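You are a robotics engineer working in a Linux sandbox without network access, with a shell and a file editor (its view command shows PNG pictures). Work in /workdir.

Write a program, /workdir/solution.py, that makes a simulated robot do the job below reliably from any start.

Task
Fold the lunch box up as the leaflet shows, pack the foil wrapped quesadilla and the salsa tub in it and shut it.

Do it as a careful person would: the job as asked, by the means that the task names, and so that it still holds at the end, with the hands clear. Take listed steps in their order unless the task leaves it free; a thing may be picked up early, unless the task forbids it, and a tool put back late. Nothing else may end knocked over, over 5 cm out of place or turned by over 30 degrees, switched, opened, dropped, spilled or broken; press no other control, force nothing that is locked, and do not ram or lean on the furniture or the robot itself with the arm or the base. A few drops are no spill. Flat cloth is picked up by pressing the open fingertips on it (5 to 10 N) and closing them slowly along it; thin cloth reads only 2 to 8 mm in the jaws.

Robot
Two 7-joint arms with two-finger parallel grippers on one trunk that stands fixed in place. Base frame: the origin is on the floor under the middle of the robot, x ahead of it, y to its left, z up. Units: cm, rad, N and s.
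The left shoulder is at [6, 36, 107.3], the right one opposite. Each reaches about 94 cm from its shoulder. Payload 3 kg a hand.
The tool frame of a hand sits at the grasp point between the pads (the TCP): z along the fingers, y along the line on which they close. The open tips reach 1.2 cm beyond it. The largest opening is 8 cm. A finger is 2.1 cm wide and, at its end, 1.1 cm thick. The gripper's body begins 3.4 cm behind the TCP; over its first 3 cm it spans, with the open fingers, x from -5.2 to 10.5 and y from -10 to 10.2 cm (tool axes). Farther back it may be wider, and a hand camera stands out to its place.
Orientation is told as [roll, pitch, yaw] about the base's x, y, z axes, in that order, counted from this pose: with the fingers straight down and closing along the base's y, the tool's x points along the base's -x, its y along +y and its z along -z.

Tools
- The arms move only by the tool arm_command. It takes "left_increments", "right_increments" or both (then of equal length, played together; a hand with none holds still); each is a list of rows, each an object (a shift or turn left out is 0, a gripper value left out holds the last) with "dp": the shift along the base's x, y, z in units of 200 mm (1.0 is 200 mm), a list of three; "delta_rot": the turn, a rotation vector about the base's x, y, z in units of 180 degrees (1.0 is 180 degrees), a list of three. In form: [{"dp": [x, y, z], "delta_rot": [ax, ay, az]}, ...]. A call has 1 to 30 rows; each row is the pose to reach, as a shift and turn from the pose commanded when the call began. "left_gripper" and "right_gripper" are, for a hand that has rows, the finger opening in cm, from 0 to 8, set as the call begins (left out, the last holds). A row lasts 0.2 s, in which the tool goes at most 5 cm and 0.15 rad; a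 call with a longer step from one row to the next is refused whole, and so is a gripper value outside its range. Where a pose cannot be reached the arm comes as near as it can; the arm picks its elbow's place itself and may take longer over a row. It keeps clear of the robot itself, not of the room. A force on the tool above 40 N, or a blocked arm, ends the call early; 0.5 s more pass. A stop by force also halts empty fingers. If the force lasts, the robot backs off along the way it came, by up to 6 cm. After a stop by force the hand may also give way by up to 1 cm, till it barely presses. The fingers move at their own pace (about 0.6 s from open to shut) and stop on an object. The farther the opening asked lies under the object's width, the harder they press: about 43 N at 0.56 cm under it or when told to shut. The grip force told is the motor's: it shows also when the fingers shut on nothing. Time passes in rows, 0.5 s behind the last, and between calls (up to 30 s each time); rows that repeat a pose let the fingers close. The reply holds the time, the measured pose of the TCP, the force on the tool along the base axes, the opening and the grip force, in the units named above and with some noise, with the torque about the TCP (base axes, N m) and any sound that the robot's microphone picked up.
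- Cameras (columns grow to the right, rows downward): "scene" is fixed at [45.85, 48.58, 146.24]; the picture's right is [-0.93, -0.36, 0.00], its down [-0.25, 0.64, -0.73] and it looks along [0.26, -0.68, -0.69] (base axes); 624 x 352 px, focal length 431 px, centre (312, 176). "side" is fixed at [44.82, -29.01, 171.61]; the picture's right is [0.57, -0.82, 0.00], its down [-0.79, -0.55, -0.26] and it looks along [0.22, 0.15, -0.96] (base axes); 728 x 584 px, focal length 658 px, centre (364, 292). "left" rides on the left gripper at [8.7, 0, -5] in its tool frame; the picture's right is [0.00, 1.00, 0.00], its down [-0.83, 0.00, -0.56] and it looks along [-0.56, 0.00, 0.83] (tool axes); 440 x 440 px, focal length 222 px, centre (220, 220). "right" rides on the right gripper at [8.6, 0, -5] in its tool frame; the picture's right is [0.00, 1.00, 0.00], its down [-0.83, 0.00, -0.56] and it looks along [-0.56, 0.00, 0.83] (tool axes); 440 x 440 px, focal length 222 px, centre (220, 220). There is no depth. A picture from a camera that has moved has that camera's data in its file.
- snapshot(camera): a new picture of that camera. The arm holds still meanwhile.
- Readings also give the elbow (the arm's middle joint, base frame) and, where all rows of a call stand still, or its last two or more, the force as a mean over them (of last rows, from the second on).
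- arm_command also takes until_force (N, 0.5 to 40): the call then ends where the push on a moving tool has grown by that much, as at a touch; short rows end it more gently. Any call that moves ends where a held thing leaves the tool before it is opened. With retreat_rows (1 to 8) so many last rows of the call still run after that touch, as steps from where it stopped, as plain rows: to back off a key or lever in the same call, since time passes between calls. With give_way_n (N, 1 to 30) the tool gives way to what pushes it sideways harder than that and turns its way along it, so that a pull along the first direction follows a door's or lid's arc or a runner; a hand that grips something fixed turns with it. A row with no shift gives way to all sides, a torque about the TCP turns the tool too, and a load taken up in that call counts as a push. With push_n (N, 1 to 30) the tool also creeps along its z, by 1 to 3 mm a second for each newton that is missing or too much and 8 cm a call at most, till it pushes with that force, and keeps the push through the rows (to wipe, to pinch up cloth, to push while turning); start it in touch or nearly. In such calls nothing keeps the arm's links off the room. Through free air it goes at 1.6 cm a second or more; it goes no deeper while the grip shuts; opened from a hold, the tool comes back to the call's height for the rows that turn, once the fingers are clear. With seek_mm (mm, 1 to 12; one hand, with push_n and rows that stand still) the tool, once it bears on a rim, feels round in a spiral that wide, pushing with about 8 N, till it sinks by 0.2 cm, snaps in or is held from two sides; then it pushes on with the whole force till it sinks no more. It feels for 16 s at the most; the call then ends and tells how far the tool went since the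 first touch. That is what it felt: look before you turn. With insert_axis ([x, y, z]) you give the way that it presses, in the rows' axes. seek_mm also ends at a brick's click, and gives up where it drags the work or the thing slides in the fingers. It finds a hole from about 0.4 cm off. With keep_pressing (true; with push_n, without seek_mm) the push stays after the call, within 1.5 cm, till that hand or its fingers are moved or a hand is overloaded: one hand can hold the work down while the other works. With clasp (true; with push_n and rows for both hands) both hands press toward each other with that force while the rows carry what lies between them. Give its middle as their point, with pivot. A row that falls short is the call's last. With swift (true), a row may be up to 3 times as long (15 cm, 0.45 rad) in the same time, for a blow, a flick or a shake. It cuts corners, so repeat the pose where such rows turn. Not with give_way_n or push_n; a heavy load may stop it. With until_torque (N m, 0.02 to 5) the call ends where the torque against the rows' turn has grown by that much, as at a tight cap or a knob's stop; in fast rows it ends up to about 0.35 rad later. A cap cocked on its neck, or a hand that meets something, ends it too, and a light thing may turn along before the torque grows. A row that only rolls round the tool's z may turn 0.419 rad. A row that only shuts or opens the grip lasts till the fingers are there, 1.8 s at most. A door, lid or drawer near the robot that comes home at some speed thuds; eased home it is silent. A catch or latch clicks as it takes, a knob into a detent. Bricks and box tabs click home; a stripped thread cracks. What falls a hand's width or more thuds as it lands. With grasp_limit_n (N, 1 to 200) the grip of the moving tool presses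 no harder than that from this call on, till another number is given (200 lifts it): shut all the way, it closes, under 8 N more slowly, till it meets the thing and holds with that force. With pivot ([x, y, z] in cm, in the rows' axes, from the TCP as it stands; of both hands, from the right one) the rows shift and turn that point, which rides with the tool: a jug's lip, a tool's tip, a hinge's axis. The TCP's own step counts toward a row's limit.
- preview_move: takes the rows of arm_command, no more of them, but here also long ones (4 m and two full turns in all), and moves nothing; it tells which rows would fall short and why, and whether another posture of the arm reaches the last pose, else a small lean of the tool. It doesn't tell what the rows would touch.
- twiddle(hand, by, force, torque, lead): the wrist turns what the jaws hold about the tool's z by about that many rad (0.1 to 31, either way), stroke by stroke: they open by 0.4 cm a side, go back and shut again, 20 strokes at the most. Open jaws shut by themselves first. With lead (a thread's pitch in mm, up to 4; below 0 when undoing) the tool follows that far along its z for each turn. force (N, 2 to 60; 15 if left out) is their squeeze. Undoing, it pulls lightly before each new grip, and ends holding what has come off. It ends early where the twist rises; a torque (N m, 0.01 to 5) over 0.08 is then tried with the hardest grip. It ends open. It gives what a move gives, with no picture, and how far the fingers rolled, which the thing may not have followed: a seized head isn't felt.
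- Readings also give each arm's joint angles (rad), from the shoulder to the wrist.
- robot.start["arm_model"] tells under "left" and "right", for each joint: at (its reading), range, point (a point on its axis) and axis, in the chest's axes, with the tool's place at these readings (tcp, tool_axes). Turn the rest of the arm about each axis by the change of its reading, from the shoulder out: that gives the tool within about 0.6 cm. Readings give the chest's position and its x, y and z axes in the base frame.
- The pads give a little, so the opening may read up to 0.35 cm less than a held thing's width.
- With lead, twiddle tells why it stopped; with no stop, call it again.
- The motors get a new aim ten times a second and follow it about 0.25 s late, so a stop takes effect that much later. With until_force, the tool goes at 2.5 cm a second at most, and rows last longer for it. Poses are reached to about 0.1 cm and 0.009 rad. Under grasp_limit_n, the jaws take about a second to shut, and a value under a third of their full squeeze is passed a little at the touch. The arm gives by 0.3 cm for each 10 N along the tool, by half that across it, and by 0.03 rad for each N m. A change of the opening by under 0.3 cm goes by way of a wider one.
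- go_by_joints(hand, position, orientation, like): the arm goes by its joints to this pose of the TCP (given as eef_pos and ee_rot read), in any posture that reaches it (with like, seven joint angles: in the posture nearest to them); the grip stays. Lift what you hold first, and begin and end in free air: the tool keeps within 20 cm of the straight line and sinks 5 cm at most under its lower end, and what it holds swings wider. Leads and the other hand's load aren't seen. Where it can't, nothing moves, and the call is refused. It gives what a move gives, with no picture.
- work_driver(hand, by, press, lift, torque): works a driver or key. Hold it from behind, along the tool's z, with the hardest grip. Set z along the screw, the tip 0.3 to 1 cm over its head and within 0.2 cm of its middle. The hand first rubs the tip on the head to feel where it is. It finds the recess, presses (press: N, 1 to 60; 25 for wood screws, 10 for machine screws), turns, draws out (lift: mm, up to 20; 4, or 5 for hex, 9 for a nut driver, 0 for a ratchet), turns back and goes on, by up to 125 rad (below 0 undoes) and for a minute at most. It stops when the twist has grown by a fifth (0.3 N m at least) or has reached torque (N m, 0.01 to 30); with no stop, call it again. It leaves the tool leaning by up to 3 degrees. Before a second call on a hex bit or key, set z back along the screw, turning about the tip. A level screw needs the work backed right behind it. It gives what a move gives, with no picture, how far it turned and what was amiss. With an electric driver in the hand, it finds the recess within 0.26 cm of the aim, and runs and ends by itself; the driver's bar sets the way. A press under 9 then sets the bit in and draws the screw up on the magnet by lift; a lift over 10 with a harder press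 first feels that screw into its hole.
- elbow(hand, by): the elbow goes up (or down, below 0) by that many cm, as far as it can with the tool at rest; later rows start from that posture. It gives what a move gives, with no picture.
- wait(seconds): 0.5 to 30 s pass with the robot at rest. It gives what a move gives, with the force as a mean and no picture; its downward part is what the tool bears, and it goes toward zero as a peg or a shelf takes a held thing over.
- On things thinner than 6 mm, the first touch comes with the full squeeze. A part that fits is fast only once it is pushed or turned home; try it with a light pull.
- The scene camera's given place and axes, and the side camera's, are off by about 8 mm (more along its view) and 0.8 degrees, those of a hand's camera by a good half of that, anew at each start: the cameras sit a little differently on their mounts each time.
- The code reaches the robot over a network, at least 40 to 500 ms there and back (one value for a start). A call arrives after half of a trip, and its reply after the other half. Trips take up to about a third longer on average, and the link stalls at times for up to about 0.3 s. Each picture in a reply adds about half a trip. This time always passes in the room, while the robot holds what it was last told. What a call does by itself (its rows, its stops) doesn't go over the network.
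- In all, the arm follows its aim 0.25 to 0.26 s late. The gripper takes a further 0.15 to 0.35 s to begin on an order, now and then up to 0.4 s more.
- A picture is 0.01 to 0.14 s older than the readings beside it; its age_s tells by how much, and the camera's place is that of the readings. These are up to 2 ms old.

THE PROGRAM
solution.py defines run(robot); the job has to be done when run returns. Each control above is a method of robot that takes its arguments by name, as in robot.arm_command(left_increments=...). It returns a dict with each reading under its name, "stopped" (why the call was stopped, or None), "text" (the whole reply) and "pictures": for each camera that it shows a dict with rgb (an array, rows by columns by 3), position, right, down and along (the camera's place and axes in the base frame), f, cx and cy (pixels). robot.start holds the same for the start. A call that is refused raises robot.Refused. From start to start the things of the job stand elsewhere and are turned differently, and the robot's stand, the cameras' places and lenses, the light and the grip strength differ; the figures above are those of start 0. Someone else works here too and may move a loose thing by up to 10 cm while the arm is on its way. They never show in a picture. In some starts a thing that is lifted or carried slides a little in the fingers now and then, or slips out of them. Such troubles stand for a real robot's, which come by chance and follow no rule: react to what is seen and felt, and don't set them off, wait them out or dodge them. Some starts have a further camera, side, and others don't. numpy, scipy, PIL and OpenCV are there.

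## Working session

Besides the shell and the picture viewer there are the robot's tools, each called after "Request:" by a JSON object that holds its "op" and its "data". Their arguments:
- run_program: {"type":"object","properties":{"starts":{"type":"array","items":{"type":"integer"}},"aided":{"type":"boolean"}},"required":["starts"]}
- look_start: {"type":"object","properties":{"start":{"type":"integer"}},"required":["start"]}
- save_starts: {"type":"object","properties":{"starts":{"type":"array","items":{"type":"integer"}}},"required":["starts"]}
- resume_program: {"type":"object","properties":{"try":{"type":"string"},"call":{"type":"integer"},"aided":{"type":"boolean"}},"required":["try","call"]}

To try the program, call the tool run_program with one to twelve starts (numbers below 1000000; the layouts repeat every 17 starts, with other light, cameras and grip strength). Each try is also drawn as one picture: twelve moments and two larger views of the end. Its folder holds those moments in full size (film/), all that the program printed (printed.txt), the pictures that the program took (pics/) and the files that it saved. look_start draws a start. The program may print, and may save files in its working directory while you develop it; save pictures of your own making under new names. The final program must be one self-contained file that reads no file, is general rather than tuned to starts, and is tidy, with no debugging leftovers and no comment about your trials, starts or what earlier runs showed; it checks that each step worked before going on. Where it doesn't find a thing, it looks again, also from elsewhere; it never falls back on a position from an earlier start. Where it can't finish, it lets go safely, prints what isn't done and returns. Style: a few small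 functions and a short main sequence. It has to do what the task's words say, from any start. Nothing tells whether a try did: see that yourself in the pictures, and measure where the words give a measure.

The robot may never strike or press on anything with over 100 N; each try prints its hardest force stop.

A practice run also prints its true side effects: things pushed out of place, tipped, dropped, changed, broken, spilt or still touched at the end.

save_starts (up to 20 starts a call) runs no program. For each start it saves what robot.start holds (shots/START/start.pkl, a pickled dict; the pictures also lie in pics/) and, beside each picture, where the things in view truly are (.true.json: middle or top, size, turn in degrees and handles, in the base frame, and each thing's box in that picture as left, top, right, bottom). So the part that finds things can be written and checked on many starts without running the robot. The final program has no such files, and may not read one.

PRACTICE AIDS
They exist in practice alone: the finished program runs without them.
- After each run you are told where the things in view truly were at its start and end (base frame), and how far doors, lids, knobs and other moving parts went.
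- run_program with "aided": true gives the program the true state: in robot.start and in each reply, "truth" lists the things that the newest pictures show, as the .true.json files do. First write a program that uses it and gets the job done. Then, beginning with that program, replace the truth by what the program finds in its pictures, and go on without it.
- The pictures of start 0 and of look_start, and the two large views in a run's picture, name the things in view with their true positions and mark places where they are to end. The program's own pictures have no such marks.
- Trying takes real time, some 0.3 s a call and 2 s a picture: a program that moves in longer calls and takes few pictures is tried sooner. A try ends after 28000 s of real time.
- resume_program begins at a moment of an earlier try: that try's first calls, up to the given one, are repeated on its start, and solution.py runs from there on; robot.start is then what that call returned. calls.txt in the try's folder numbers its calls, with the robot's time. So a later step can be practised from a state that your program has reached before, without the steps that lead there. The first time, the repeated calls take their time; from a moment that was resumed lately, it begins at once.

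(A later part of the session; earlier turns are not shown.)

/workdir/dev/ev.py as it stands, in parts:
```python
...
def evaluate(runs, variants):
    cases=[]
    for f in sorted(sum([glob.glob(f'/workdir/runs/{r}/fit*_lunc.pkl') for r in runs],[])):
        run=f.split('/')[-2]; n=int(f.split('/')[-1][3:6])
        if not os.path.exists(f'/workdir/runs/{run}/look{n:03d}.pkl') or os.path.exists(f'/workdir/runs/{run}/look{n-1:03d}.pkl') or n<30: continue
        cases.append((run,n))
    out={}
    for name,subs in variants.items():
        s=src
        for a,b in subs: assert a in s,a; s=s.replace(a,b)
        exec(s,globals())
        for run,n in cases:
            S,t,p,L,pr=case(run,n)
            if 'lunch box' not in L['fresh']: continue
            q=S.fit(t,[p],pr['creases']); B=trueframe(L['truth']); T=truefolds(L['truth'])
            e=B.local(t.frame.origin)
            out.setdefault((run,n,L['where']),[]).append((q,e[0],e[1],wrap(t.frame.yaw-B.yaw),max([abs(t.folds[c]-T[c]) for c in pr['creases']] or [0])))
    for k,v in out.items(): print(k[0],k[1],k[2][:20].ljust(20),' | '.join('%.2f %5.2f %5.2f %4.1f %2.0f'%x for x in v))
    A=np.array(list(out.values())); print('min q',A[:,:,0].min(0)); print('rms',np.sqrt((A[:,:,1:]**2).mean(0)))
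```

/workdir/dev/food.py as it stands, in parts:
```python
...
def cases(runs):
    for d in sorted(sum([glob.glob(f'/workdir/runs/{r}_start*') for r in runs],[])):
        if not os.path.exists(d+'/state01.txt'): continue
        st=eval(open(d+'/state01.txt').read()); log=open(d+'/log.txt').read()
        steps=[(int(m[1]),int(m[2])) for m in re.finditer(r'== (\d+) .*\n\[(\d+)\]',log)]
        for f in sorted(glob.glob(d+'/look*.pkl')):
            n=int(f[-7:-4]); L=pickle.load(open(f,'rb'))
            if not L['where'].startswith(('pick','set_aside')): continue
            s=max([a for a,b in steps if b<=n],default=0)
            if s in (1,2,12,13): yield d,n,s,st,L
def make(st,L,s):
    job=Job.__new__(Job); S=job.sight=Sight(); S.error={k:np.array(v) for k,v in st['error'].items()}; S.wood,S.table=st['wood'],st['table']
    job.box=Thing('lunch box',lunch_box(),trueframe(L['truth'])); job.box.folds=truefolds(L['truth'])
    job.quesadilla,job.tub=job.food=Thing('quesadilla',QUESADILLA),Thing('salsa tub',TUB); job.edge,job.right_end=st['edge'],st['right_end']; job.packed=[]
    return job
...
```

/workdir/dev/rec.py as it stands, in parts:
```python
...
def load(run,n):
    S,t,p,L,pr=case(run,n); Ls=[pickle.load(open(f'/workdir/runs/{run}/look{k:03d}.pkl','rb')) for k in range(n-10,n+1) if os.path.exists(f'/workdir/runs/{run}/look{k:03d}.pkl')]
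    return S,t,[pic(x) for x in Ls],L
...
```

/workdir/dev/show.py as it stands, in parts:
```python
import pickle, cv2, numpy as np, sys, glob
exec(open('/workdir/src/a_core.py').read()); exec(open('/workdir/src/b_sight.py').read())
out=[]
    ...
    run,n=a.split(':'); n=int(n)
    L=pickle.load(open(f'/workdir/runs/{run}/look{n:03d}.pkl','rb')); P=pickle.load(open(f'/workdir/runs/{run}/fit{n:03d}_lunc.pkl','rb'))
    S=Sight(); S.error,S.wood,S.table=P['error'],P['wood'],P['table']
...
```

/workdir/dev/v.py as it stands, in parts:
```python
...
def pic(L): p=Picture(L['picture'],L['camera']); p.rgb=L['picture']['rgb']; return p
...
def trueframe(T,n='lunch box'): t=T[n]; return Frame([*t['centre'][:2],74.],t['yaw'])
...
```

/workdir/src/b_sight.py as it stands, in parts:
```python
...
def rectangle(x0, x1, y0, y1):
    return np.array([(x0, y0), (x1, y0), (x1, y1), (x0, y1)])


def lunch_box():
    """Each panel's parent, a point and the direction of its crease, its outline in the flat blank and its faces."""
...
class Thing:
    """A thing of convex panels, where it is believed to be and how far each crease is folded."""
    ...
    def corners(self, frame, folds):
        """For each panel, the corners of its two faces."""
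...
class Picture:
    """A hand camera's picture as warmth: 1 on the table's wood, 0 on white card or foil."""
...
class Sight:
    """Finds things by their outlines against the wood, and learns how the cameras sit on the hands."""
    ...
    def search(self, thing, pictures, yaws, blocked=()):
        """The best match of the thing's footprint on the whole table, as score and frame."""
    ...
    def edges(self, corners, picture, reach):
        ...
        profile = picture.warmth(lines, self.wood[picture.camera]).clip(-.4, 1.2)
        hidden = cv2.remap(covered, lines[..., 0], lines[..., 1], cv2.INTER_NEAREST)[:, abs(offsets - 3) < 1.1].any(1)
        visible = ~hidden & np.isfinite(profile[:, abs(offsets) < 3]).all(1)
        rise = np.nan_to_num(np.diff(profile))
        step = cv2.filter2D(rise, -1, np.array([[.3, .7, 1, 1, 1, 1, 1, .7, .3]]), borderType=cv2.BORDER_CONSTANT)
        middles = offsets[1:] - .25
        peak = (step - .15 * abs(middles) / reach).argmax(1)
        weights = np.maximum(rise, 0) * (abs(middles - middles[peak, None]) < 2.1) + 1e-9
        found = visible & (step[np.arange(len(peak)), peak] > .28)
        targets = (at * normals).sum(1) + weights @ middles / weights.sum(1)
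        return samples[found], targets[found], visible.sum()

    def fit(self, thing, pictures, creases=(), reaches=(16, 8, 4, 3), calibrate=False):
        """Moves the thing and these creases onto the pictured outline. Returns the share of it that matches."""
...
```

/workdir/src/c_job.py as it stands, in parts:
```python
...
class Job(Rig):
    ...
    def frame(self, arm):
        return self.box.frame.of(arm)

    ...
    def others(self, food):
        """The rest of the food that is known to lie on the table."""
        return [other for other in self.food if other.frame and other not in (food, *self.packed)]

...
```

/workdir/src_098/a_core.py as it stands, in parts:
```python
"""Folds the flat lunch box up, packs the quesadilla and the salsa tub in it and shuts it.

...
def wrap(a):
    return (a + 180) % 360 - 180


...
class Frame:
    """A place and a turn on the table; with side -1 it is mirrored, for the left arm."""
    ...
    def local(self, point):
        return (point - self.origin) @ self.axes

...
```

```bash
cd /workdir && cat > dev/e25.py <<'EOF'
import pickle, numpy as np, sys, glob, os
exec(open('/workdir/src/a_core.py').read()); src=open('/workdir/src/b_sight.py').read()
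cases=[]
for f in sorted(glob.glob(f'/workdir/runs/{sys.argv[1]}_start*/fit*_lunc.pkl')):
    run=f.split('/')[-2]; n=int(f.split('/')[-1][3:6])
    if not os.path.exists(f'/workdir/runs/{run}/look{n:03d}.pkl') or os.path.exists(f'/workdir/runs/{run}/look{n-1:03d}.pkl') or n<30: continue
    if (run=='104_start95' and n>280) or (run=='104_start83' and n==370): continue
    cases.append((run,n))
out={}
for th in ('.28','.22','.17'):
    exec(src.replace('peak] > .28','peak] > '+th))
    for run,n in cases:
        L=pickle.load(open(f'/workdir/runs/{run}/look{n:03d}.pkl','rb')); P=pickle.load(open(f'/workdir/runs/{run}/fit{n:03d}_lunc.pkl','rb'))
        if 'lunch box' not in L['fresh']: continue
        S=Sight(); S.error,S.wood,S.table=P['error'],P['wood'],P['table']
        box=Thing('b',lunch_box(),Frame(P['frame'][:3],P['frame'][3])); box.folds=P['folds']
        q=S.fit(box,[Picture(L['picture'],L['camera'])],P['creases']); t=L['truth']['lunch box']; B=Frame([*t['centre'][:2],74],t['yaw']); e=B.local(box.frame.origin)
        out.setdefault((run,n,L['where']),[]).append((q,e[0],e[1],wrap(box.frame.yaw-B.yaw)))
A=np.array(list(out.values())); np.set_printoptions(precision=2,suppress=True)
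print(len(A),'min q',A[:,:,0].min(0),'p5',np.percentile(A[:,:,0],5,axis=0)); print('rms',np.sqrt((A[:,:,1:]**2).mean(0)).tolist()); print('max',abs(A[:,:,1:]).max(0).round(2).tolist())
for k,v in out.items():
    v=np.array(v)
    if v[:,0].min()<.75 or np.ptp(v[:,1:3],axis=0).max()>.12: print(*k,' | '.join('%.2f %5.2f %5.2f %4.1f'%tuple(x) for x in v))
EOF
(timeout 560 python3 dev/e25.py 104 > /tmp/a.txt 2>&1 & timeout 560 python3 dev/e25.py 098 > /tmp/b.txt 2>&1; wait); cat /tmp/a.txt /tmp/b.txt | cut -c1-250
```

```text
302 min q [0.56 0.72 0.72] p5 [0.76 0.79 0.81]
rms [[0.06670503644203148, 0.16256590715326055, 0.7691420432840026], [0.06651987221852985, 0.1623261686642047, 0.7635357657861682], [0.06649722227774946, 0.16237434065079923, 0.7604931807585299]]
max [[0.2, 0.33, 2.24], [0.2, 0.33, 2.03], [0.2, 0.33, 2.03]]
104_start101 143 hold_box:10 0.74  0.18 -0.07 -0.1 | 0.74  0.18 -0.07 -0.1 | 0.75  0.18 -0.06 -0.0
104_start101 221 hold_box:15 0.74  0.08  0.24  1.1 | 0.75  0.08  0.22  1.1 | 0.79  0.08  0.20  1.0
104_start86 154 hold_box:10 0.72  0.04  0.10  0.5 | 0.72  0.04  0.10  0.5 | 0.72  0.04  0.10  0.5
104_start87 138 hold_box:10 0.72  0.11 -0.03 -0.0 | 0.72  0.11 -0.03 -0.0 | 0.72  0.11 -0.03 -0.0
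104_start88 155 hold_box:10 0.73 -0.09 -0.05 -0.3 | 0.75 -0.09 -0.05 -0.3 | 0.76 -0.08 -0.05 -0.3
104_start88 233 hold_box:15 0.73  0.02  0.12  0.4 | 0.82  0.03  0.15  0.5 | 0.83  0.03  0.16  0.5
104_start88 241 fold_left_ears:4 0.74 -0.01  0.05  0.0 | 0.79 -0.00  0.06  0.0 | 0.81 -0.00  0.06  0.0
104_start88 380 pack:11 0.56 -0.10  0.10  2.2 | 0.72 -0.05  0.06  1.8 | 0.87 -0.05  0.08  1.4
104_start88 401 pack:11 0.59 -0.03  0.18  1.9 | 0.73  0.02  0.12  1.4 | 0.76  0.02  0.12  1.3
104_start88 409 fold_wings:2 0.69 -0.07  0.15  0.6 | 0.77 -0.07  0.17  0.6 | 0.88 -0.08  0.17  0.2
104_start94 171 hold_box:10 0.72  0.13  0.12  0.6 | 0.72  0.13  0.13  0.7 | 0.72  0.13  0.13  0.7
104_start95 147 hold_box:10 0.74 -0.05  0.03  0.4 | 0.74 -0.05  0.03  0.4 | 0.74 -0.05  0.03  0.4
104_start97 149 hold_box:10 0.74  0.05  0.06  0.6 | 0.75  0.05  0.07  0.6 | 0.75  0.05  0.07  0.6
310 min q [0.72 0.73 0.73] p5 [0.78 0.79 0.8 ]
rms [[0.07210174957466552, 0.15604545845471232, 0.7213394591671896], [0.07224676767654982, 0.15618912270907734, 0.7225815753280406], [0.07233868138960256, 0.15613575449248418, 0.722658911535816]]
max [[0.2, 0.39, 2.13], [0.2, 0.39, 2.09], [0.2, 0.4, 2.08]]
098_start41 200 hold_box:15 0.72  0.09  0.25  1.2 | 0.76  0.09  0.24  1.2 | 0.80  0.08  0.25  1.2
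098_start44 149 hold_box:10 0.74  0.02 -0.13 -0.4 | 0.76  0.02 -0.12 -0.4 | 0.78  0.03 -0.11 -0.3
098_start74 159 hold_box:10 0.74  0.01  0.08  0.4 | 0.74  0.01  0.07  0.3 | 0.74  0.01  0.08  0.4
098_start80 147 hold_box:10 0.72 -0.01 -0.04 -0.2 | 0.73 -0.01 -0.03 -0.2 | 0.73 -0.01 -0.03 -0.2
```

```bash
cd /workdir && cat dev/food3.py | head -60; ls shots | wc -l
```

```text
"""surveys: all pictures against the right camera's alone"""
import sys; sys.argv=['','']; __name__='x'
exec(open('/workdir/dev/food.py').read())
res={0:[],1:[]}
for d in sorted(glob.glob('/workdir/runs/09[789]_start*')+glob.glob('/workdir/runs/10[01]_start*')):
    sts=sorted(glob.glob(d+'/state*.txt')); st=eval(open(sts[min(1,len(sts)-1)]).read())
    Ls=[pickle.load(open(f,'rb')) for f in sorted(glob.glob(d+'/look*.pkl'))]; Ls=[L for L in Ls if L['where'].startswith('survey')]
    for i in range(0,len(Ls)-7,8):
        g=Ls[i:i+8]; L=g[-1]; names=('foil wrapped quesadilla','salsa tub')
        if not all(n in L['truth'] for n in names): continue
        o=f'{os.path.basename(d)} {i//8}'; show=False
        for mode in (0,1):
            job=make(st,L,0); pics=[pic(x) for x in g if not mode or x['camera']=='right']
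            for food,nm in zip(job.food,names):
                T=trueframe(L['truth'],nm)
                if np.abs(job.box.frame.local(T.origin)[:2]).max()<7: continue
                qs=[]; f0=Sight.fit
                job.sight.fit=lambda *a,**k: qs.append(f0(job.sight,*a,**k)) or qs[-1]
                try: job.find_food(food,pics); e=np.linalg.norm((food.frame.origin-T.origin)[:2])
                except Failed: e=99
                res[mode].append((e,max(qs))); o+=f' | {mode}{food.name[0]} e{e:.1f} q'+','.join(f'{q:.2f}' for q in qs); show|=e>.6 or max(qs)<.78
        if show: print(o)
for m in res: r=np.array(res[m]); print(m,len(r),'bad',(r[:,0]>.8).sum(),'q pct',np.percentile(r[:,1],[0,10,50]).round(2),'e',np.percentile(r[:,0],[50,90]).round(2))
17
```

```bash
cd /workdir && cat dev/food.py | head -30; cat > dev/food4.py <<'EOF'
"""edge threshold: true food against the best false candidate"""
import sys; RUN=sys.argv[1]; sys.argv=['','']; __name__='x'
exec(open('/workdir/dev/food.py').read())
src=open('/workdir/src/b_sight.py').read()
for th in ('.28','.2'):
    exec(src.replace('peak] > .28','peak] > '+th)); good=[]; bad=[]; errs=[]
    for d in sorted(glob.glob(f'/workdir/runs/{RUN}_start*')):
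        sts=sorted(glob.glob(d+'/state*.txt')); st=eval(open(sts[1]).read())
        Ls=[pickle.load(open(f,'rb')) for f in sorted(glob.glob(d+'/look*.pkl'))]
        groups=[[L for L in Ls if L['where'].startswith('survey')][:8]]+[[L] for L in Ls if L['where'].startswith(('pick','set_aside'))][:3]
        for g in groups:
            L=g[-1]; job=make(st,L,0); pics=[pic(x) for x in g if x['camera']=='right']
            for food,nm in zip(job.food,('foil wrapped quesadilla','salsa tub')):
                if nm not in L['truth'] or (len(g)==1 and (nm not in L['fresh'] or np.linalg.norm((trueframe(L['truth'],nm).origin-L['reply']['right_eef_pos'])[:2])>6)): continue
                T=trueframe(L['truth'],nm)
                if np.abs(job.box.frame.local(T.origin)[:2]).max()<7: continue
                panels=job.box.corners(job.box.frame,job.box.folds)
                blocked=[c[0] for c in panels if c[...,2].min()<75]+[o.outline for o in job.others(food)]+[rectangle(0,120,10,60),rectangle(0,120,-90,job.right_end),rectangle(0,job.edge,-90,60)]
                for _ in range(3):
                    s,food.frame=job.sight.search(food,pics,range(0,360,10) if food is job.quesadilla else [0],blocked); blocked.append(food.outline)
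                    q=job.sight.fit(food,pics,reaches=(8,5,4))*(s>.2); e=np.linalg.norm((food.frame.origin-T.origin)[:2])
                    (good if e<1.5 else bad).append(q)
                    if e<1.5: errs.append(e)
    print(th,'true',len(good),np.percentile(good,[0,10,50]).round(2),'false',len(bad),np.percentile(bad,[50,90,100]).round(2),'err',np.percentile(errs,[50,90,100]).round(2))
EOF
(timeout 500 python3 dev/food4.py 104 > /tmp/a.txt 2>&1 & timeout 500 python3 dev/food4.py 098 > /tmp/b.txt 2>&1; wait); tail -5 /tmp/a.txt /tmp/b.txt
```

```text
"""offline check of find_food on all close pictures and surveys"""
import sys; sys.path.insert(0,'/workdir/dev')
exec(open('/workdir/dev/v.py').read()); exec(open('/workdir/src/c_job.py').read())
import os
def cases(runs):
    for d in sorted(sum([glob.glob(f'/workdir/runs/{r}_start*') for r in runs],[])):
        if not os.path.exists(d+'/state01.txt'): continue
        st=eval(open(d+'/state01.txt').read()); log=open(d+'/log.txt').read()
        steps=[(int(m[1]),int(m[2])) for m in re.finditer(r'== (\d+) .*\n\[(\d+)\]',log)]
        for f in sorted(glob.glob(d+'/look*.pkl')):
            n=int(f[-7:-4]); L=pickle.load(open(f,'rb'))
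            if not L['where'].startswith(('pick','set_aside')): continue
            s=max([a for a,b in steps if b<=n],default=0)
            if s in (1,2,12,13): yield d,n,s,st,L
def make(st,L,s):
    job=Job.__new__(Job); S=job.sight=Sight(); S.error={k:np.array(v) for k,v in st['error'].items()}; S.wood,S.table=st['wood'],st['table']
    job.box=Thing('lunch box',lunch_box(),trueframe(L['truth'])); job.box.folds=truefolds(L['truth'])
    job.quesadilla,job.tub=job.food=Thing('quesadilla',QUESADILLA),Thing('salsa tub',TUB); job.edge,job.right_end=st['edge'],st['right_end']; job.packed=[]
    return job
if __name__=='__main__':
    bad=tot=0
    for d,n,s,st,L in cases(sys.argv[1].split(',')):
        job=make(st,L,s); k=0 if s in(1,12) else 1; food=job.food[k]; names=('foil wrapped quesadilla','salsa tub'); T=trueframe(L['truth'],names[k])
        for f,nm in zip(job.food,names): f.frame=trueframe(L['truth'],nm)
        food.frame=Frame(T.origin+(3,4,0),T.yaw+20)
        out=[]; s0,f0=job.sight.search,job.sight.fit
        def search(*a,**kw): r=s0(*a,**kw); out.append(f's{r[0]:.2f}@{np.linalg.norm((r[1].origin-T.origin)[:2]):.0f}'); return r
        def fit(*a,**kw): r=f0(*a,**kw); out.append(f'q{r:.2f}'); return r
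        job.sight.search,job.sight.fit=search,fit
        try: job.find_food(food,[pic(L)]); e=np.linalg.norm((food.frame.origin-T.origin)[:2])
tail: option used in invalid context -- 5
```

```bash
cat /tmp/a.txt /tmp/b.txt | tail -n 12
```

```text
.28 true 59 [0.77 0.85 0.88] false 121 [0.21 0.43 0.61] err [0.1  0.17 0.4 ]
.2 true 59 [0.75 0.85 0.88] false 121 [0.23 0.45 0.61] err [0.1  0.17 0.4 ]
.28 true 57 [0.19 0.85 0.88] false 114 [0.23 0.45 0.68] err [0.09 0.2  0.39]
.2 true 56 [0.73 0.86 0.88] false 115 [0.21 0.46 0.68] err [0.09 0.18 0.39]
```

```bash
cd /workdir && sed -i 's/peak\] > \.28)/peak] > .2)/' src/b_sight.py && grep -n "peak\] > " src/b_sight.py && timeout 400 python3 dev/m2.py 5 0 15 2>&1 | tail -1; rm -rf src_105; cp -r src src_105; ./mk2.sh src/a_core.py src/b_sight.py src/c_job.py src/d_steps.py; wc -l solution.py; awk 'length>120' solution.py | wc -l; grep -n -E "open\(|truth|pickle|say\(" solution.py; python3 -m pyflakes solution.py 2>&1 | head
```

```text
198:        found = visible & (step[np.arange(len(peak)), peak] > .2)
right end -58 total 423 609
1435 solution.py
0
python3.13: No module named pyflakes
```

Request:
{"op": "run_program", "data": {"starts": [102,103,104,105,106,107,108,109,110,111,112,113]}}

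```text
start 102: the program ran to its end; ended at 778 s after 475 calls; force stops 0; side effects: none; picture: runs/105_start102/film.png
truly, at the start (base frame, cm): lunch box middle [60.2, -11.8, 74.1], turned -30.0 degrees; foil wrapped quesadilla middle [49.3, -31.8, 74.8], turned 155.0 degrees; lunch box inside top [60.4, -11.5, 74.3], turned -30.0 degrees; salsa tub middle [67.8, -35.3, 75.0], turned -77.0 degrees; lunch box lid middle [67.9, 1.5, 74.1], turned to -0.0 degrees (shut 90.0, open 0.0); lunch box tuck flap middle [71.6, 7.8, 74.1], turned to -0.0 degrees (shut 90.0, open 0.0); lunch box back wall middle [64.1, -5.1, 74.1], turned to -0.0 degrees (shut 90.0, open 0.0); lunch box left lid wing middle [60.2, 6.2, 74.1], turned to 0.0 degrees (shut 90.0, open 0.0); lunch box right lid wing middle [75.8, -2.9, 74.1], turned to 0.0 degrees (shut 90.0, open 0.0); lunch box left back ear middle [55.1, 0.0, 74.1], turned to 0.0 degrees (shut 90.0, open 0.0); lunch box right back ear middle [72.9, -10.4, 74.1], turned to 0.0 degrees (shut 90.0, open 0.0); lunch box right front ear middle [65.2, -23.6, 74.1], turned to -0.0 degrees (shut 90.0, open 0.0); lunch box left outer wall middle [50.7, -6.4, 74.1], turned to -0.0 degrees (shut 90.0, open 0.0); lunch box front wall middle [56.3, -18.5, 74.1], turned to 0.0 degrees (shut 90.0, open 0.0); lunch box right outer wall middle [69.6, -17.3, 74.1], turned to -0.0 degrees (shut 90.0, open 0.0); lunch box left wall top middle [48.2, -4.9, 74.1], turned to 0.0 degrees (shut 90.0, open 0.0)
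truly, at the end (base frame, cm): lunch box middle [49.0, -5.5, 74.1], turned -88.0 degrees; foil wrapped quesadilla middle [49.3, -7.8, 75.1], turned -177.0 degrees; lunch box inside top [49.4, -5.5, 74.3], turned -88.0 degrees; salsa tub middle [48.4, -3.0, 75.3], turned -74.0 degrees; lunch box right wall top middle [49.2, -13.5, 79.2], turned to 91.3 degrees (shut 90.0, open 0.0); lunch box right outer wall middle [49.2, -13.8, 76.7], turned to 89.4 degrees (shut 90.0, open 0.0); lunch box right lid wing middle [49.5, -12.2, 77.2], turned to 103.2 degrees (shut 90.0, open 0.0); lunch box right back ear middle [52.3, -13.4, 76.6], turned to 89.4 degrees (shut 90.0, open 0.0); lunch box right inner wall middle [49.2, -13.1, 76.7], turned to 87.9 degrees (shut 90.0, open 0.0); lunch box left wall top middle [48.7, 2.5, 79.2], turned to 92.2 degrees (shut 90.0, open 0.0); lunch box right front ear middle [46.1, -13.6, 76.7], turned to 89.4 degrees (shut 90.0, open 0.0); lunch box lid middle [49.3, -5.5, 79.0], turned to 94.7 degrees (shut 90.0, open 0.0); lunch box left outer wall middle [48.7, 2.9, 76.7], turned to 89.4 degrees (shut 90.0, open 0.0); lunch box left front ear middle [45.6, 2.4, 76.7], turned to 89.4 degrees (shut 90.0, open 0.0); lunch box left lid wing middle [49.1, 1.3, 77.2], turned to 103.3 degrees (shut 90.0, open 0.0); lunch box left inner wall middle [48.7, 2.2, 76.7], turned to 87.0 degrees (shut 90.0, open 0.0)
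truly, parts that move: lunch box lid turns from 90 (shut) to 0 (open) degrees: -0 at the start, -0.4 to 94.8 on the way, 94.7 at the end; lunch box tuck flap turns from 90 (shut) to 0 (open) degrees: -0 at the start, -0 to 115.1 on the way, 84.2 at the end; lunch box back wall turns from 90 (shut) to 0 (open) degrees: -0 at the start, -0 to 137.5 on the way, 87.9 at the end; lunch box left lid wing turns from 90 (shut) to 0 (open) degrees: 0 at the start, -0.1 to 172 on the way, 103.3 at the end; lunch box right lid wing turns from 90 (shut) to 0 (open) degrees: 0 at the start, 0 to 172 on the way, 103.2 at the end; lunch box left back ear turns from 90 (shut) to 0 (open) degrees: 0 at the start, -2.9 to 161.2 on the way, 89.4 at the end; lunch box right back ear turns from 90 (shut) to 0 (open) degrees: 0 at the start, -1.1 to 149 on the way, 89.4 at the end; lunch box right front ear turns from 90 (shut) to 0 (open) degrees: -0 at the start, -0 to 170.1 on the way, 89.4 at the end
The lunch box is folded, packed and shut.

start 103: the program ran to its end; ended at 839 s after 512 calls; force stops 0; side effects: none; picture: runs/105_start103/film.png
truly, at the start (base frame, cm): lunch box middle [59.1, -9.8, 74.1], turned -133.0 degrees; foil wrapped quesadilla middle [65.5, -37.3, 74.8], turned 148.0 degrees; lunch box inside top [59.4, -10.1, 74.3], turned -133.0 degrees; salsa tub middle [50.9, -36.2, 75.0], turned 120.0 degrees; lunch box left inner wall middle [70.5, 2.3, 74.1], turned to 0.0 degrees (shut 90.0, open 0.0); lunch box left wall top middle [68.6, 0.2, 74.1], turned to 0.0 degrees (shut 90.0, open 0.0); lunch box left outer wall middle [66.6, -1.9, 74.1], turned to -0.0 degrees (shut 90.0, open 0.0); lunch box left front ear middle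 [60.6, 2.9, 74.1], turned to -0.0 degrees (shut 90.0, open 0.0); lunch box left back ear middle [71.7, -7.6, 74.1], turned to 0.0 degrees (shut 90.0, open 0.0); lunch box front wall middle [53.5, -4.5, 74.1], turned to 0.0 degrees (shut 90.0, open 0.0); red lid middle [65.6, 26.2, 75.2], turned 90.0 degrees; lunch box right inner wall middle [47.8, -21.9, 74.1], turned to 0.0 degrees (shut 90.0, open 0.0); lunch box back wall middle [64.8, -15.2, 74.1], turned to -0.0 degrees (shut 90.0, open 0.0); lunch box left lid wing middle [76.6, -13.9, 74.1], turned to 0.0 degrees (shut 90.0, open 0.0); green lid middle [56.8, 26.2, 75.2], turned 90.0 degrees; lunch box right wall top middle [49.7, -19.9, 74.1], turned to 0.0 degrees (shut 90.0, open 0.0)
truly, at the end (base frame, cm): lunch box middle [49.4, -5.2, 74.1], turned -88.0 degrees; foil wrapped quesadilla middle [49.6, -7.3, 75.1], turned -176.0 degrees; lunch box inside top [49.8, -5.2, 74.3], turned -88.0 degrees; salsa tub middle [48.5, -2.5, 75.3], turned 123.0 degrees; lunch box right wall top middle [49.7, -13.3, 79.3], turned to 88.9 degrees (shut 90.0, open 0.0); lunch box right outer wall middle [49.7, -13.6, 76.7], turned to 89.4 degrees (shut 90.0, open 0.0); lunch box right lid wing middle [49.7, -12.0, 77.2], turned to 103.2 degrees (shut 90.0, open 0.0); lunch box right inner wall middle [49.7, -12.9, 76.8], turned to 90.2 degrees (shut 90.0, open 0.0); lunch box right back ear middle [52.6, -13.1, 76.5], turned to 89.5 degrees (shut 90.0, open 0.0); lunch box right front ear middle [46.6, -13.4, 76.7], turned to 89.4 degrees (shut 90.0, open 0.0); lunch box lid middle [49.5, -5.2, 79.0], turned to 91.1 degrees (shut 90.0, open 0.0); lunch box left wall top middle [49.1, 2.8, 79.2], turned to 90.6 degrees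 (shut 90.0, open 0.0); lunch box back wall middle [54.6, -5.0, 76.7], turned to 91.5 degrees (shut 90.0, open 0.0); lunch box left lid wing middle [49.2, 1.5, 77.2], turned to 103.2 degrees (shut 90.0, open 0.0); lunch box left outer wall middle [49.1, 3.1, 76.7], turned to 89.4 degrees (shut 90.0, open 0.0); lunch box tuck flap middle [44.4, -5.4, 76.6], turned to 88.3 degrees (shut 90.0, open 0.0)
truly, parts that move: lunch box left inner wall turns from 90 (shut) to 0 (open) degrees: 0 at the start, 0 to 109.7 on the way, 88.6 at the end; lunch box left wall top turns from 90 (shut) to 0 (open) degrees: 0 at the start, -0.3 to 94 on the way, 90.6 at the end; lunch box left outer wall turns from 90 (shut) to 0 (open) degrees: -0 at the start, -0.3 to 90.5 on the way, 89.4 at the end; lunch box left front ear turns from 90 (shut) to 0 (open) degrees: -0 at the start, -0.4 to 166.9 on the way, 89.4 at the end; lunch box left back ear turns from 90 (shut) to 0 (open) degrees: 0 at the start, -2.9 to 159.7 on the way, 89.5 at the end; lunch box front wall turns from 90 (shut) to 0 (open) degrees: 0 at the start, -0.2 to 100 on the way, 85.9 at the end; lunch box right inner wall turns from 90 (shut) to 0 (open) degrees: 0 at the start, 0 to 115.1 on the way, 90.2 at the end; lunch box back wall turns from 90 (shut) to 0 (open) degrees: -0 at the start, -0 to 137.7 on the way, 91.5 at the end
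The lunch box is folded, packed and shut.

start 104: the program ran to its end; ended at 751 s after 443 calls; force stops 0; side effects: none; picture: runs/105_start104/film.png
truly, at the start (base frame, cm): lunch box middle [47.2, -6.7, 74.1], turned -146.0 degrees; foil wrapped quesadilla middle [38.5, -27.4, 74.8], turned -10.0 degrees; lunch box inside top [47.4, -7.1, 74.3], turned -146.0 degrees; salsa tub middle [52.3, -42.9, 75.0], turned 6.0 degrees; lunch box left front ear middle [51.5, 5.3, 74.1], turned to -0.0 degrees (shut 90.0, open 0.0); lunch box front wall middle [42.9, -0.2, 74.1], turned to 0.0 degrees (shut 90.0, open 0.0); lunch box left outer wall middle [56.2, -0.7, 74.1], turned to -0.0 degrees (shut 90.0, open 0.0); lunch box left wall top middle [58.6, 0.9, 74.1], turned to 0.0 degrees (shut 90.0, open 0.0); lunch box left inner wall middle [61.0, 2.5, 74.1], turned to 0.0 degrees (shut 90.0, open 0.0); lunch box left back ear middle [59.9, -7.4, 74.1], turned to 0.0 degrees (shut 90.0, open 0.0); lunch box right front ear middle [34.4, -6.0, 74.1], turned to -0.0 degrees (shut 90.0, open 0.0); lunch box back wall middle [51.5, -13.2, 74.1], turned to -0.0 degrees (shut 90.0, open 0.0); lunch box right outer wall middle [38.1, -12.7, 74.1], turned to -0.0 degrees (shut 90.0, open 0.0); green lid middle [46.8, 26.2, 75.2], turned 90.0 degrees; red lid middle [55.6, 26.2, 75.2], turned 90.0 degrees; lunch box right wall top middle [35.7, -14.3, 74.1], turned to 0.0 degrees (shut 90.0, open 0.0)
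truly, at the end (base frame, cm): lunch box middle [49.4, -5.4, 74.1], turned -87.0 degrees; foil wrapped quesadilla middle [49.7, -7.5, 75.1], turned 3.0 degrees; lunch box inside top [49.8, -5.4, 74.3], turned -87.0 degrees; salsa tub middle [48.8, -2.8, 75.3], turned 52.0 degrees; lunch box right wall top middle [49.9, -13.4, 79.3], turned to 89.4 degrees (shut 90.0, open 0.0); lunch box right outer wall middle [49.9, -13.8, 76.7], turned to 89.4 degrees (shut 90.0, open 0.0); lunch box right lid wing middle [50.0, -12.2, 77.2], turned to 103.2 degrees (shut 90.0, open 0.0); lunch box left wall top middle [49.0, 2.6, 79.2], turned to 92.4 degrees (shut 90.0, open 0.0); lunch box right inner wall middle [49.9, -13.0, 76.8], turned to 89.8 degrees (shut 90.0, open 0.0); lunch box right back ear middle [52.9, -13.3, 76.6], turned to 89.4 degrees (shut 90.0, open 0.0); lunch box right front ear middle [46.8, -13.6, 76.7], turned to 89.4 degrees (shut 90.0, open 0.0); lunch box lid middle [49.6, -5.4, 79.0], turned to 93.1 degrees (shut 90.0, open 0.0); lunch box left outer wall middle [49.0, 2.9, 76.7], turned to 89.4 degrees (shut 90.0, open 0.0); lunch box left front ear middle [45.9, 2.4, 76.7], turned to 89.4 degrees (shut 90.0, open 0.0); lunch box left lid wing middle [49.3, 1.4, 77.2], turned to 103.3 degrees (shut 90.0, open 0.0); lunch box left inner wall middle [49.0, 2.2, 76.7], turned to 86.8 degrees (shut 90.0, open 0.0)
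truly, parts that move: lunch box left front ear turns from 90 (shut) to 0 (open) degrees: -0 at the start, -0.2 to 163.9 on the way, 89.4 at the end; lunch box front wall turns from 90 (shut) to 0 (open) degrees: 0 at the start, 0 to 99.1 on the way, 87 at the end; lunch box left outer wall turns from 90 (shut) to 0 (open) degrees: -0 at the start, -0.2 to 90.5 on the way, 89.4 at the end; lunch box left wall top turns from 90 (shut) to 0 (open) degrees: 0 at the start, -0.3 to 98.4 on the way, 92.4 at the end; lunch box left inner wall turns from 90 (shut) to 0 (open) degrees: 0 at the start, 0 to 108.4 on the way, 86.8 at the end; lunch box left back ear turns from 90 (shut) to 0 (open) degrees: 0 at the start, -2.6 to 159.7 on the way, 89.4 at the end; lunch box right front ear turns from 90 (shut) to 0 (open) degrees: -0 at the start, -0 to 165.3 on the way, 89.4 at the end; lunch box back wall turns from 90 (shut) to 0 (open) degrees: -0 at the start, -0 to 137.2 on the way, 89.5 at the end
The lunch box is folded, packed and shut.

start 105: the program ran to its end; ended at 873 s after 510 calls; force stops 0; side effects: none; picture: runs/105_start105/film.png
truly, at the start (base frame, cm): lunch box middle [56.2, -9.9, 74.1], turned -32.0 degrees; foil wrapped quesadilla middle [47.5, -27.1, 74.8], turned -76.0 degrees; lunch box inside top [56.4, -9.5, 74.3], turned -32.0 degrees; salsa tub middle [55.1, -38.1, 75.0], turned 59.0 degrees; lunch box lid middle [64.4, 3.2, 74.1], turned to -0.0 degrees (shut 90.0, open 0.0); lunch box tuck flap middle [68.3, 9.4, 74.1], turned to -0.0 degrees (shut 90.0, open 0.0); lunch box left lid wing middle [56.9, 8.1, 74.1], turned to 0.0 degrees (shut 90.0, open 0.0); lunch box back wall middle [60.4, -3.2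, 74.1], turned to -0.0 degrees (shut 90.0, open 0.0); lunch box right lid wing middle [72.1, -1.5, 74.1], turned to 0.0 degrees (shut 90.0, open 0.0); lunch box left back ear middle [51.6, 2.1, 74.1], turned to 0.0 degrees (shut 90.0, open 0.0); lunch box right back ear middle [69.0, -8.9, 74.1], turned to 0.0 degrees (shut 90.0, open 0.0); red lid middle [60.6, 21.2, 75.2], turned 90.0 degrees; lunch box left outer wall middle [47.0, -4.0, 74.1], turned to -0.0 degrees (shut 90.0, open 0.0); green lid middle [51.8, 21.2, 75.2], turned 90.0 degrees; lunch box left wall top middle [44.5, -2.5, 74.1], turned to 0.0 degrees (shut 90.0, open 0.0); lunch box right outer wall middle [65.4, -15.7, 74.1], turned to -0.0 degrees (shut 90.0, open 0.0)
truly, at the end (base frame, cm): lunch box middle [48.9, -5.3, 74.1], turned -88.0 degrees; foil wrapped quesadilla middle [49.0, -7.3, 75.1], turned 1.0 degrees; lunch box inside top [49.3, -5.3, 74.3], turned -88.0 degrees; salsa tub middle [47.4, -2.3, 75.3], turned 63.0 degrees; lunch box right wall top middle [49.2, -13.3, 79.3], turned to 81.1 degrees (shut 90.0, open 0.0); lunch box right outer wall middle [49.2, -13.6, 76.7], turned to 89.5 degrees (shut 90.0, open 0.0); lunch box right lid wing middle [49.5, -12.0, 77.2], turned to 103.2 degrees (shut 90.0, open 0.0); lunch box right inner wall middle [49.2, -12.9, 76.9], turned to 98.0 degrees (shut 90.0, open 0.0); lunch box right back ear middle [52.3, -13.2, 76.7], turned to 89.4 degrees (shut 90.0, open 0.0); lunch box left wall top middle [48.6, 2.8, 79.3], turned to 86.9 degrees (shut 90.0, open 0.0); lunch box right front ear middle [46.1, -13.4, 76.7], turned to 89.4 degrees (shut 90.0, open 0.0); lunch box lid middle [49.3, -5.3, 79.0], turned to 95.3 degrees (shut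 90.0, open 0.0); lunch box left outer wall middle [48.6, 3.1, 76.7], turned to 89.4 degrees (shut 90.0, open 0.0); lunch box left front ear middle [45.5, 2.6, 76.7], turned to 89.4 degrees (shut 90.0, open 0.0); lunch box left inner wall middle [48.6, 2.4, 76.8], turned to 92.3 degrees (shut 90.0, open 0.0); lunch box left lid wing middle [49.0, 1.5, 77.2], turned to 103.3 degrees (shut 90.0, open 0.0)
truly, parts that move: lunch box lid turns from 90 (shut) to 0 (open) degrees: -0 at the start, -1 to 95.3 on the way, 95.3 at the end; lunch box tuck flap turns from 90 (shut) to 0 (open) degrees: -0 at the start, -0 to 116.1 on the way, 83.6 at the end; lunch box left lid wing turns from 90 (shut) to 0 (open) degrees: 0 at the start, 0 to 172 on the way, 103.3 at the end; lunch box back wall turns from 90 (shut) to 0 (open) degrees: -0 at the start, -0.1 to 137.6 on the way, 87.3 at the end; lunch box right lid wing turns from 90 (shut) to 0 (open) degrees: 0 at the start, 0 to 172 on the way, 103.2 at the end; lunch box left back ear turns from 90 (shut) to 0 (open) degrees: 0 at the start, -3 to 159.2 on the way, 89.4 at the end; lunch box right back ear turns from 90 (shut) to 0 (open) degrees: 0 at the start, -1.1 to 152.1 on the way, 89.4 at the end; lunch box left outer wall turns from 90 (shut) to 0 (open) degrees: -0 at the start, -0 to 90.5 on the way, 89.4 at the end
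The lunch box is folded, packed and shut.

start 106: the program ran to its end; ended at 932 s after 539 calls; force stops 0; side effects: none; picture: runs/105_start106/film.png
truly, at the start (base frame, cm): lunch box middle [53.4, -12.3, 74.1], turned -100.0 degrees; foil wrapped quesadilla middle [69.6, -37.6, 74.8], turned 62.0 degrees; lunch box inside top [53.8, -12.3, 74.3], turned -100.0 degrees; salsa tub middle [60.9, -30.7, 75.0], turned -96.0 degrees; lunch box right inner wall middle [50.4, -28.6, 74.1], turned to 0.0 degrees (shut 90.0, open 0.0); lunch box right wall top middle [50.9, -25.8, 74.1], turned to 0.0 degrees (shut 90.0, open 0.0); lunch box right front ear middle [44.0, -21.0, 74.1], turned to -0.0 degrees (shut 90.0, open 0.0); lunch box right outer wall middle [51.4, -23.0, 74.1], turned to -0.0 degrees (shut 90.0, open 0.0); lunch box left outer wall middle [55.4, -1.6, 74.1], turned to -0.0 degrees (shut 90.0, open 0.0); lunch box left wall top middle [55.9, 1.3, 74.1], turned to 0.0 degrees (shut 90.0, open 0.0); lunch box left inner wall middle [56.4, 4.1, 74.1], turned to 0.0 degrees (shut 90.0, open 0.0); lunch box left back ear middle [62.8, -3.6, 74.1], turned to 0.0 degrees (shut 90.0, open 0.0); lunch box right back ear middle [59.0, -23.8, 74.1], turned to 0.0 degrees (shut 90.0, open 0.0); lunch box left front ear middle [47.7, -0.8, 74.1], turned to -0.0 degrees (shut 90.0, open 0.0); lunch box back wall middle [61.1, -13.7, 74.1], turned to -0.0 degrees (shut 90.0, open 0.0); lunch box front wall middle [45.7, -10.9, 74.1], turned to 0.0 degrees (shut 90.0, open 0.0)
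truly, at the end (base frame, cm): lunch box middle [49.3, -5.3, 74.1], turned -87.0 degrees; foil wrapped quesadilla middle [49.5, -7.5, 75.1], turned 2.0 degrees; lunch box inside top [49.7, -5.3, 74.3], turned -87.0 degrees; salsa tub middle [48.4, -2.7, 75.3], turned -92.0 degrees; lunch box right wall top middle [49.7, -13.3, 79.3], turned to 90.4 degrees (shut 90.0, open 0.0); lunch box right outer wall middle [49.8, -13.7, 76.7], turned to 89.4 degrees (shut 90.0, open 0.0); lunch box right lid wing middle [49.8, -12.1, 77.2], turned to 103.3 degrees (shut 90.0, open 0.0); lunch box left wall top middle [48.9, 2.7, 79.2], turned to 92.2 degrees (shut 90.0, open 0.0); lunch box right inner wall middle [49.7, -13.0, 76.7], turned to 88.8 degrees (shut 90.0, open 0.0); lunch box right back ear middle [52.7, -13.2, 76.6], turned to 89.4 degrees (shut 90.0, open 0.0); lunch box right front ear middle [46.6, -13.5, 76.7], turned to 89.4 degrees (shut 90.0, open 0.0); lunch box lid middle [49.5, -5.3, 79.0], turned to 93.0 degrees (shut 90.0, open 0.0); lunch box left outer wall middle [48.9, 3.0, 76.7], turned to 89.4 degrees (shut 90.0, open 0.0); lunch box left front ear middle [45.8, 2.5, 76.7], turned to 89.4 degrees (shut 90.0, open 0.0); lunch box left lid wing middle [49.2, 1.5, 77.2], turned to 103.3 degrees (shut 90.0, open 0.0); lunch box left inner wall middle [49.0, 2.3, 76.7], turned to 87.0 degrees (shut 90.0, open 0.0)
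truly, parts that move: lunch box right inner wall turns from 90 (shut) to 0 (open) degrees: 0 at the start, 0 to 112.1 on the way, 88.8 at the end; lunch box right wall top turns from 90 (shut) to 0 (open) degrees: 0 at the start, 0 to 92.2 on the way, 90.4 at the end; lunch box right front ear turns from 90 (shut) to 0 (open) degrees: -0 at the start, -0 to 168.3 on the way, 89.4 at the end; lunch box right outer wall turns from 90 (shut) to 0 (open) degrees: -0 at the start, -0 to 90.5 on the way, 89.4 at the end; lunch box left outer wall turns from 90 (shut) to 0 (open) degrees: -0 at the start, -0 to 90.5 on the way, 89.4 at the end; lunch box left wall top turns from 90 (shut) to 0 (open) degrees: 0 at the start, -0.2 to 99.2 on the way, 92.2 at the end; lunch box left inner wall turns from 90 (shut) to 0 (open) degrees: 0 at the start, 0 to 109.9 on the way, 87 at the end; lunch box left back ear turns from 90 (shut) to 0 (open) degrees: 0 at the start, -3.2 to 160.6 on the way, 89.4 at the end
The lunch box is folded, packed and shut.

start 107: the program ran to its end; ended at 852 s after 450 calls; force stops 0; side effects: none; picture: runs/105_start107/film.png
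truly, at the start (base frame, cm): lunch box middle [50.2, -5.8, 74.1], turned -100.0 degrees; foil wrapped quesadilla middle [52.9, -38.5, 74.8], turned -56.0 degrees; lunch box inside top [50.6, -5.8, 74.3], turned -100.0 degrees; salsa tub middle [71.7, -26.1, 75.0], turned -157.0 degrees; lunch box right inner wall middle [47.2, -22.1, 74.1], turned to 0.0 degrees (shut 90.0, open 0.0); lunch box right wall top middle [47.7, -19.3, 74.1], turned to 0.0 degrees (shut 90.0, open 0.0); lunch box left front ear middle [44.5, 5.7, 74.1], turned to -0.0 degrees (shut 90.0, open 0.0); lunch box right outer wall middle [48.3, -16.5, 74.1], turned to -0.0 degrees (shut 90.0, open 0.0); lunch box right front ear middle [40.8, -14.5, 74.1], turned to -0.0 degrees (shut 90.0, open 0.0); lunch box front wall middle [42.5, -4.4, 74.1], turned to 0.0 degrees (shut 90.0, open 0.0); lunch box right back ear middle [55.9, -17.2, 74.1], turned to 0.0 degrees (shut 90.0, open 0.0); lunch box left outer wall middle [52.1, 5.0, 74.1], turned to -0.0 degrees (shut 90.0, open 0.0); lunch box left wall top middle [52.6, 7.8, 74.1], turned to 0.0 degrees (shut 90.0, open 0.0); lunch box left inner wall middle [53.1, 10.6, 74.1], turned to 0.0 degrees (shut 90.0, open 0.0); white lid middle [48.0, 21.2, 75.2], turned 90.0 degrees; lunch box left back ear middle [59.6, 3.0, 74.1], turned to 0.0 degrees (shut 90.0, open 0.0)
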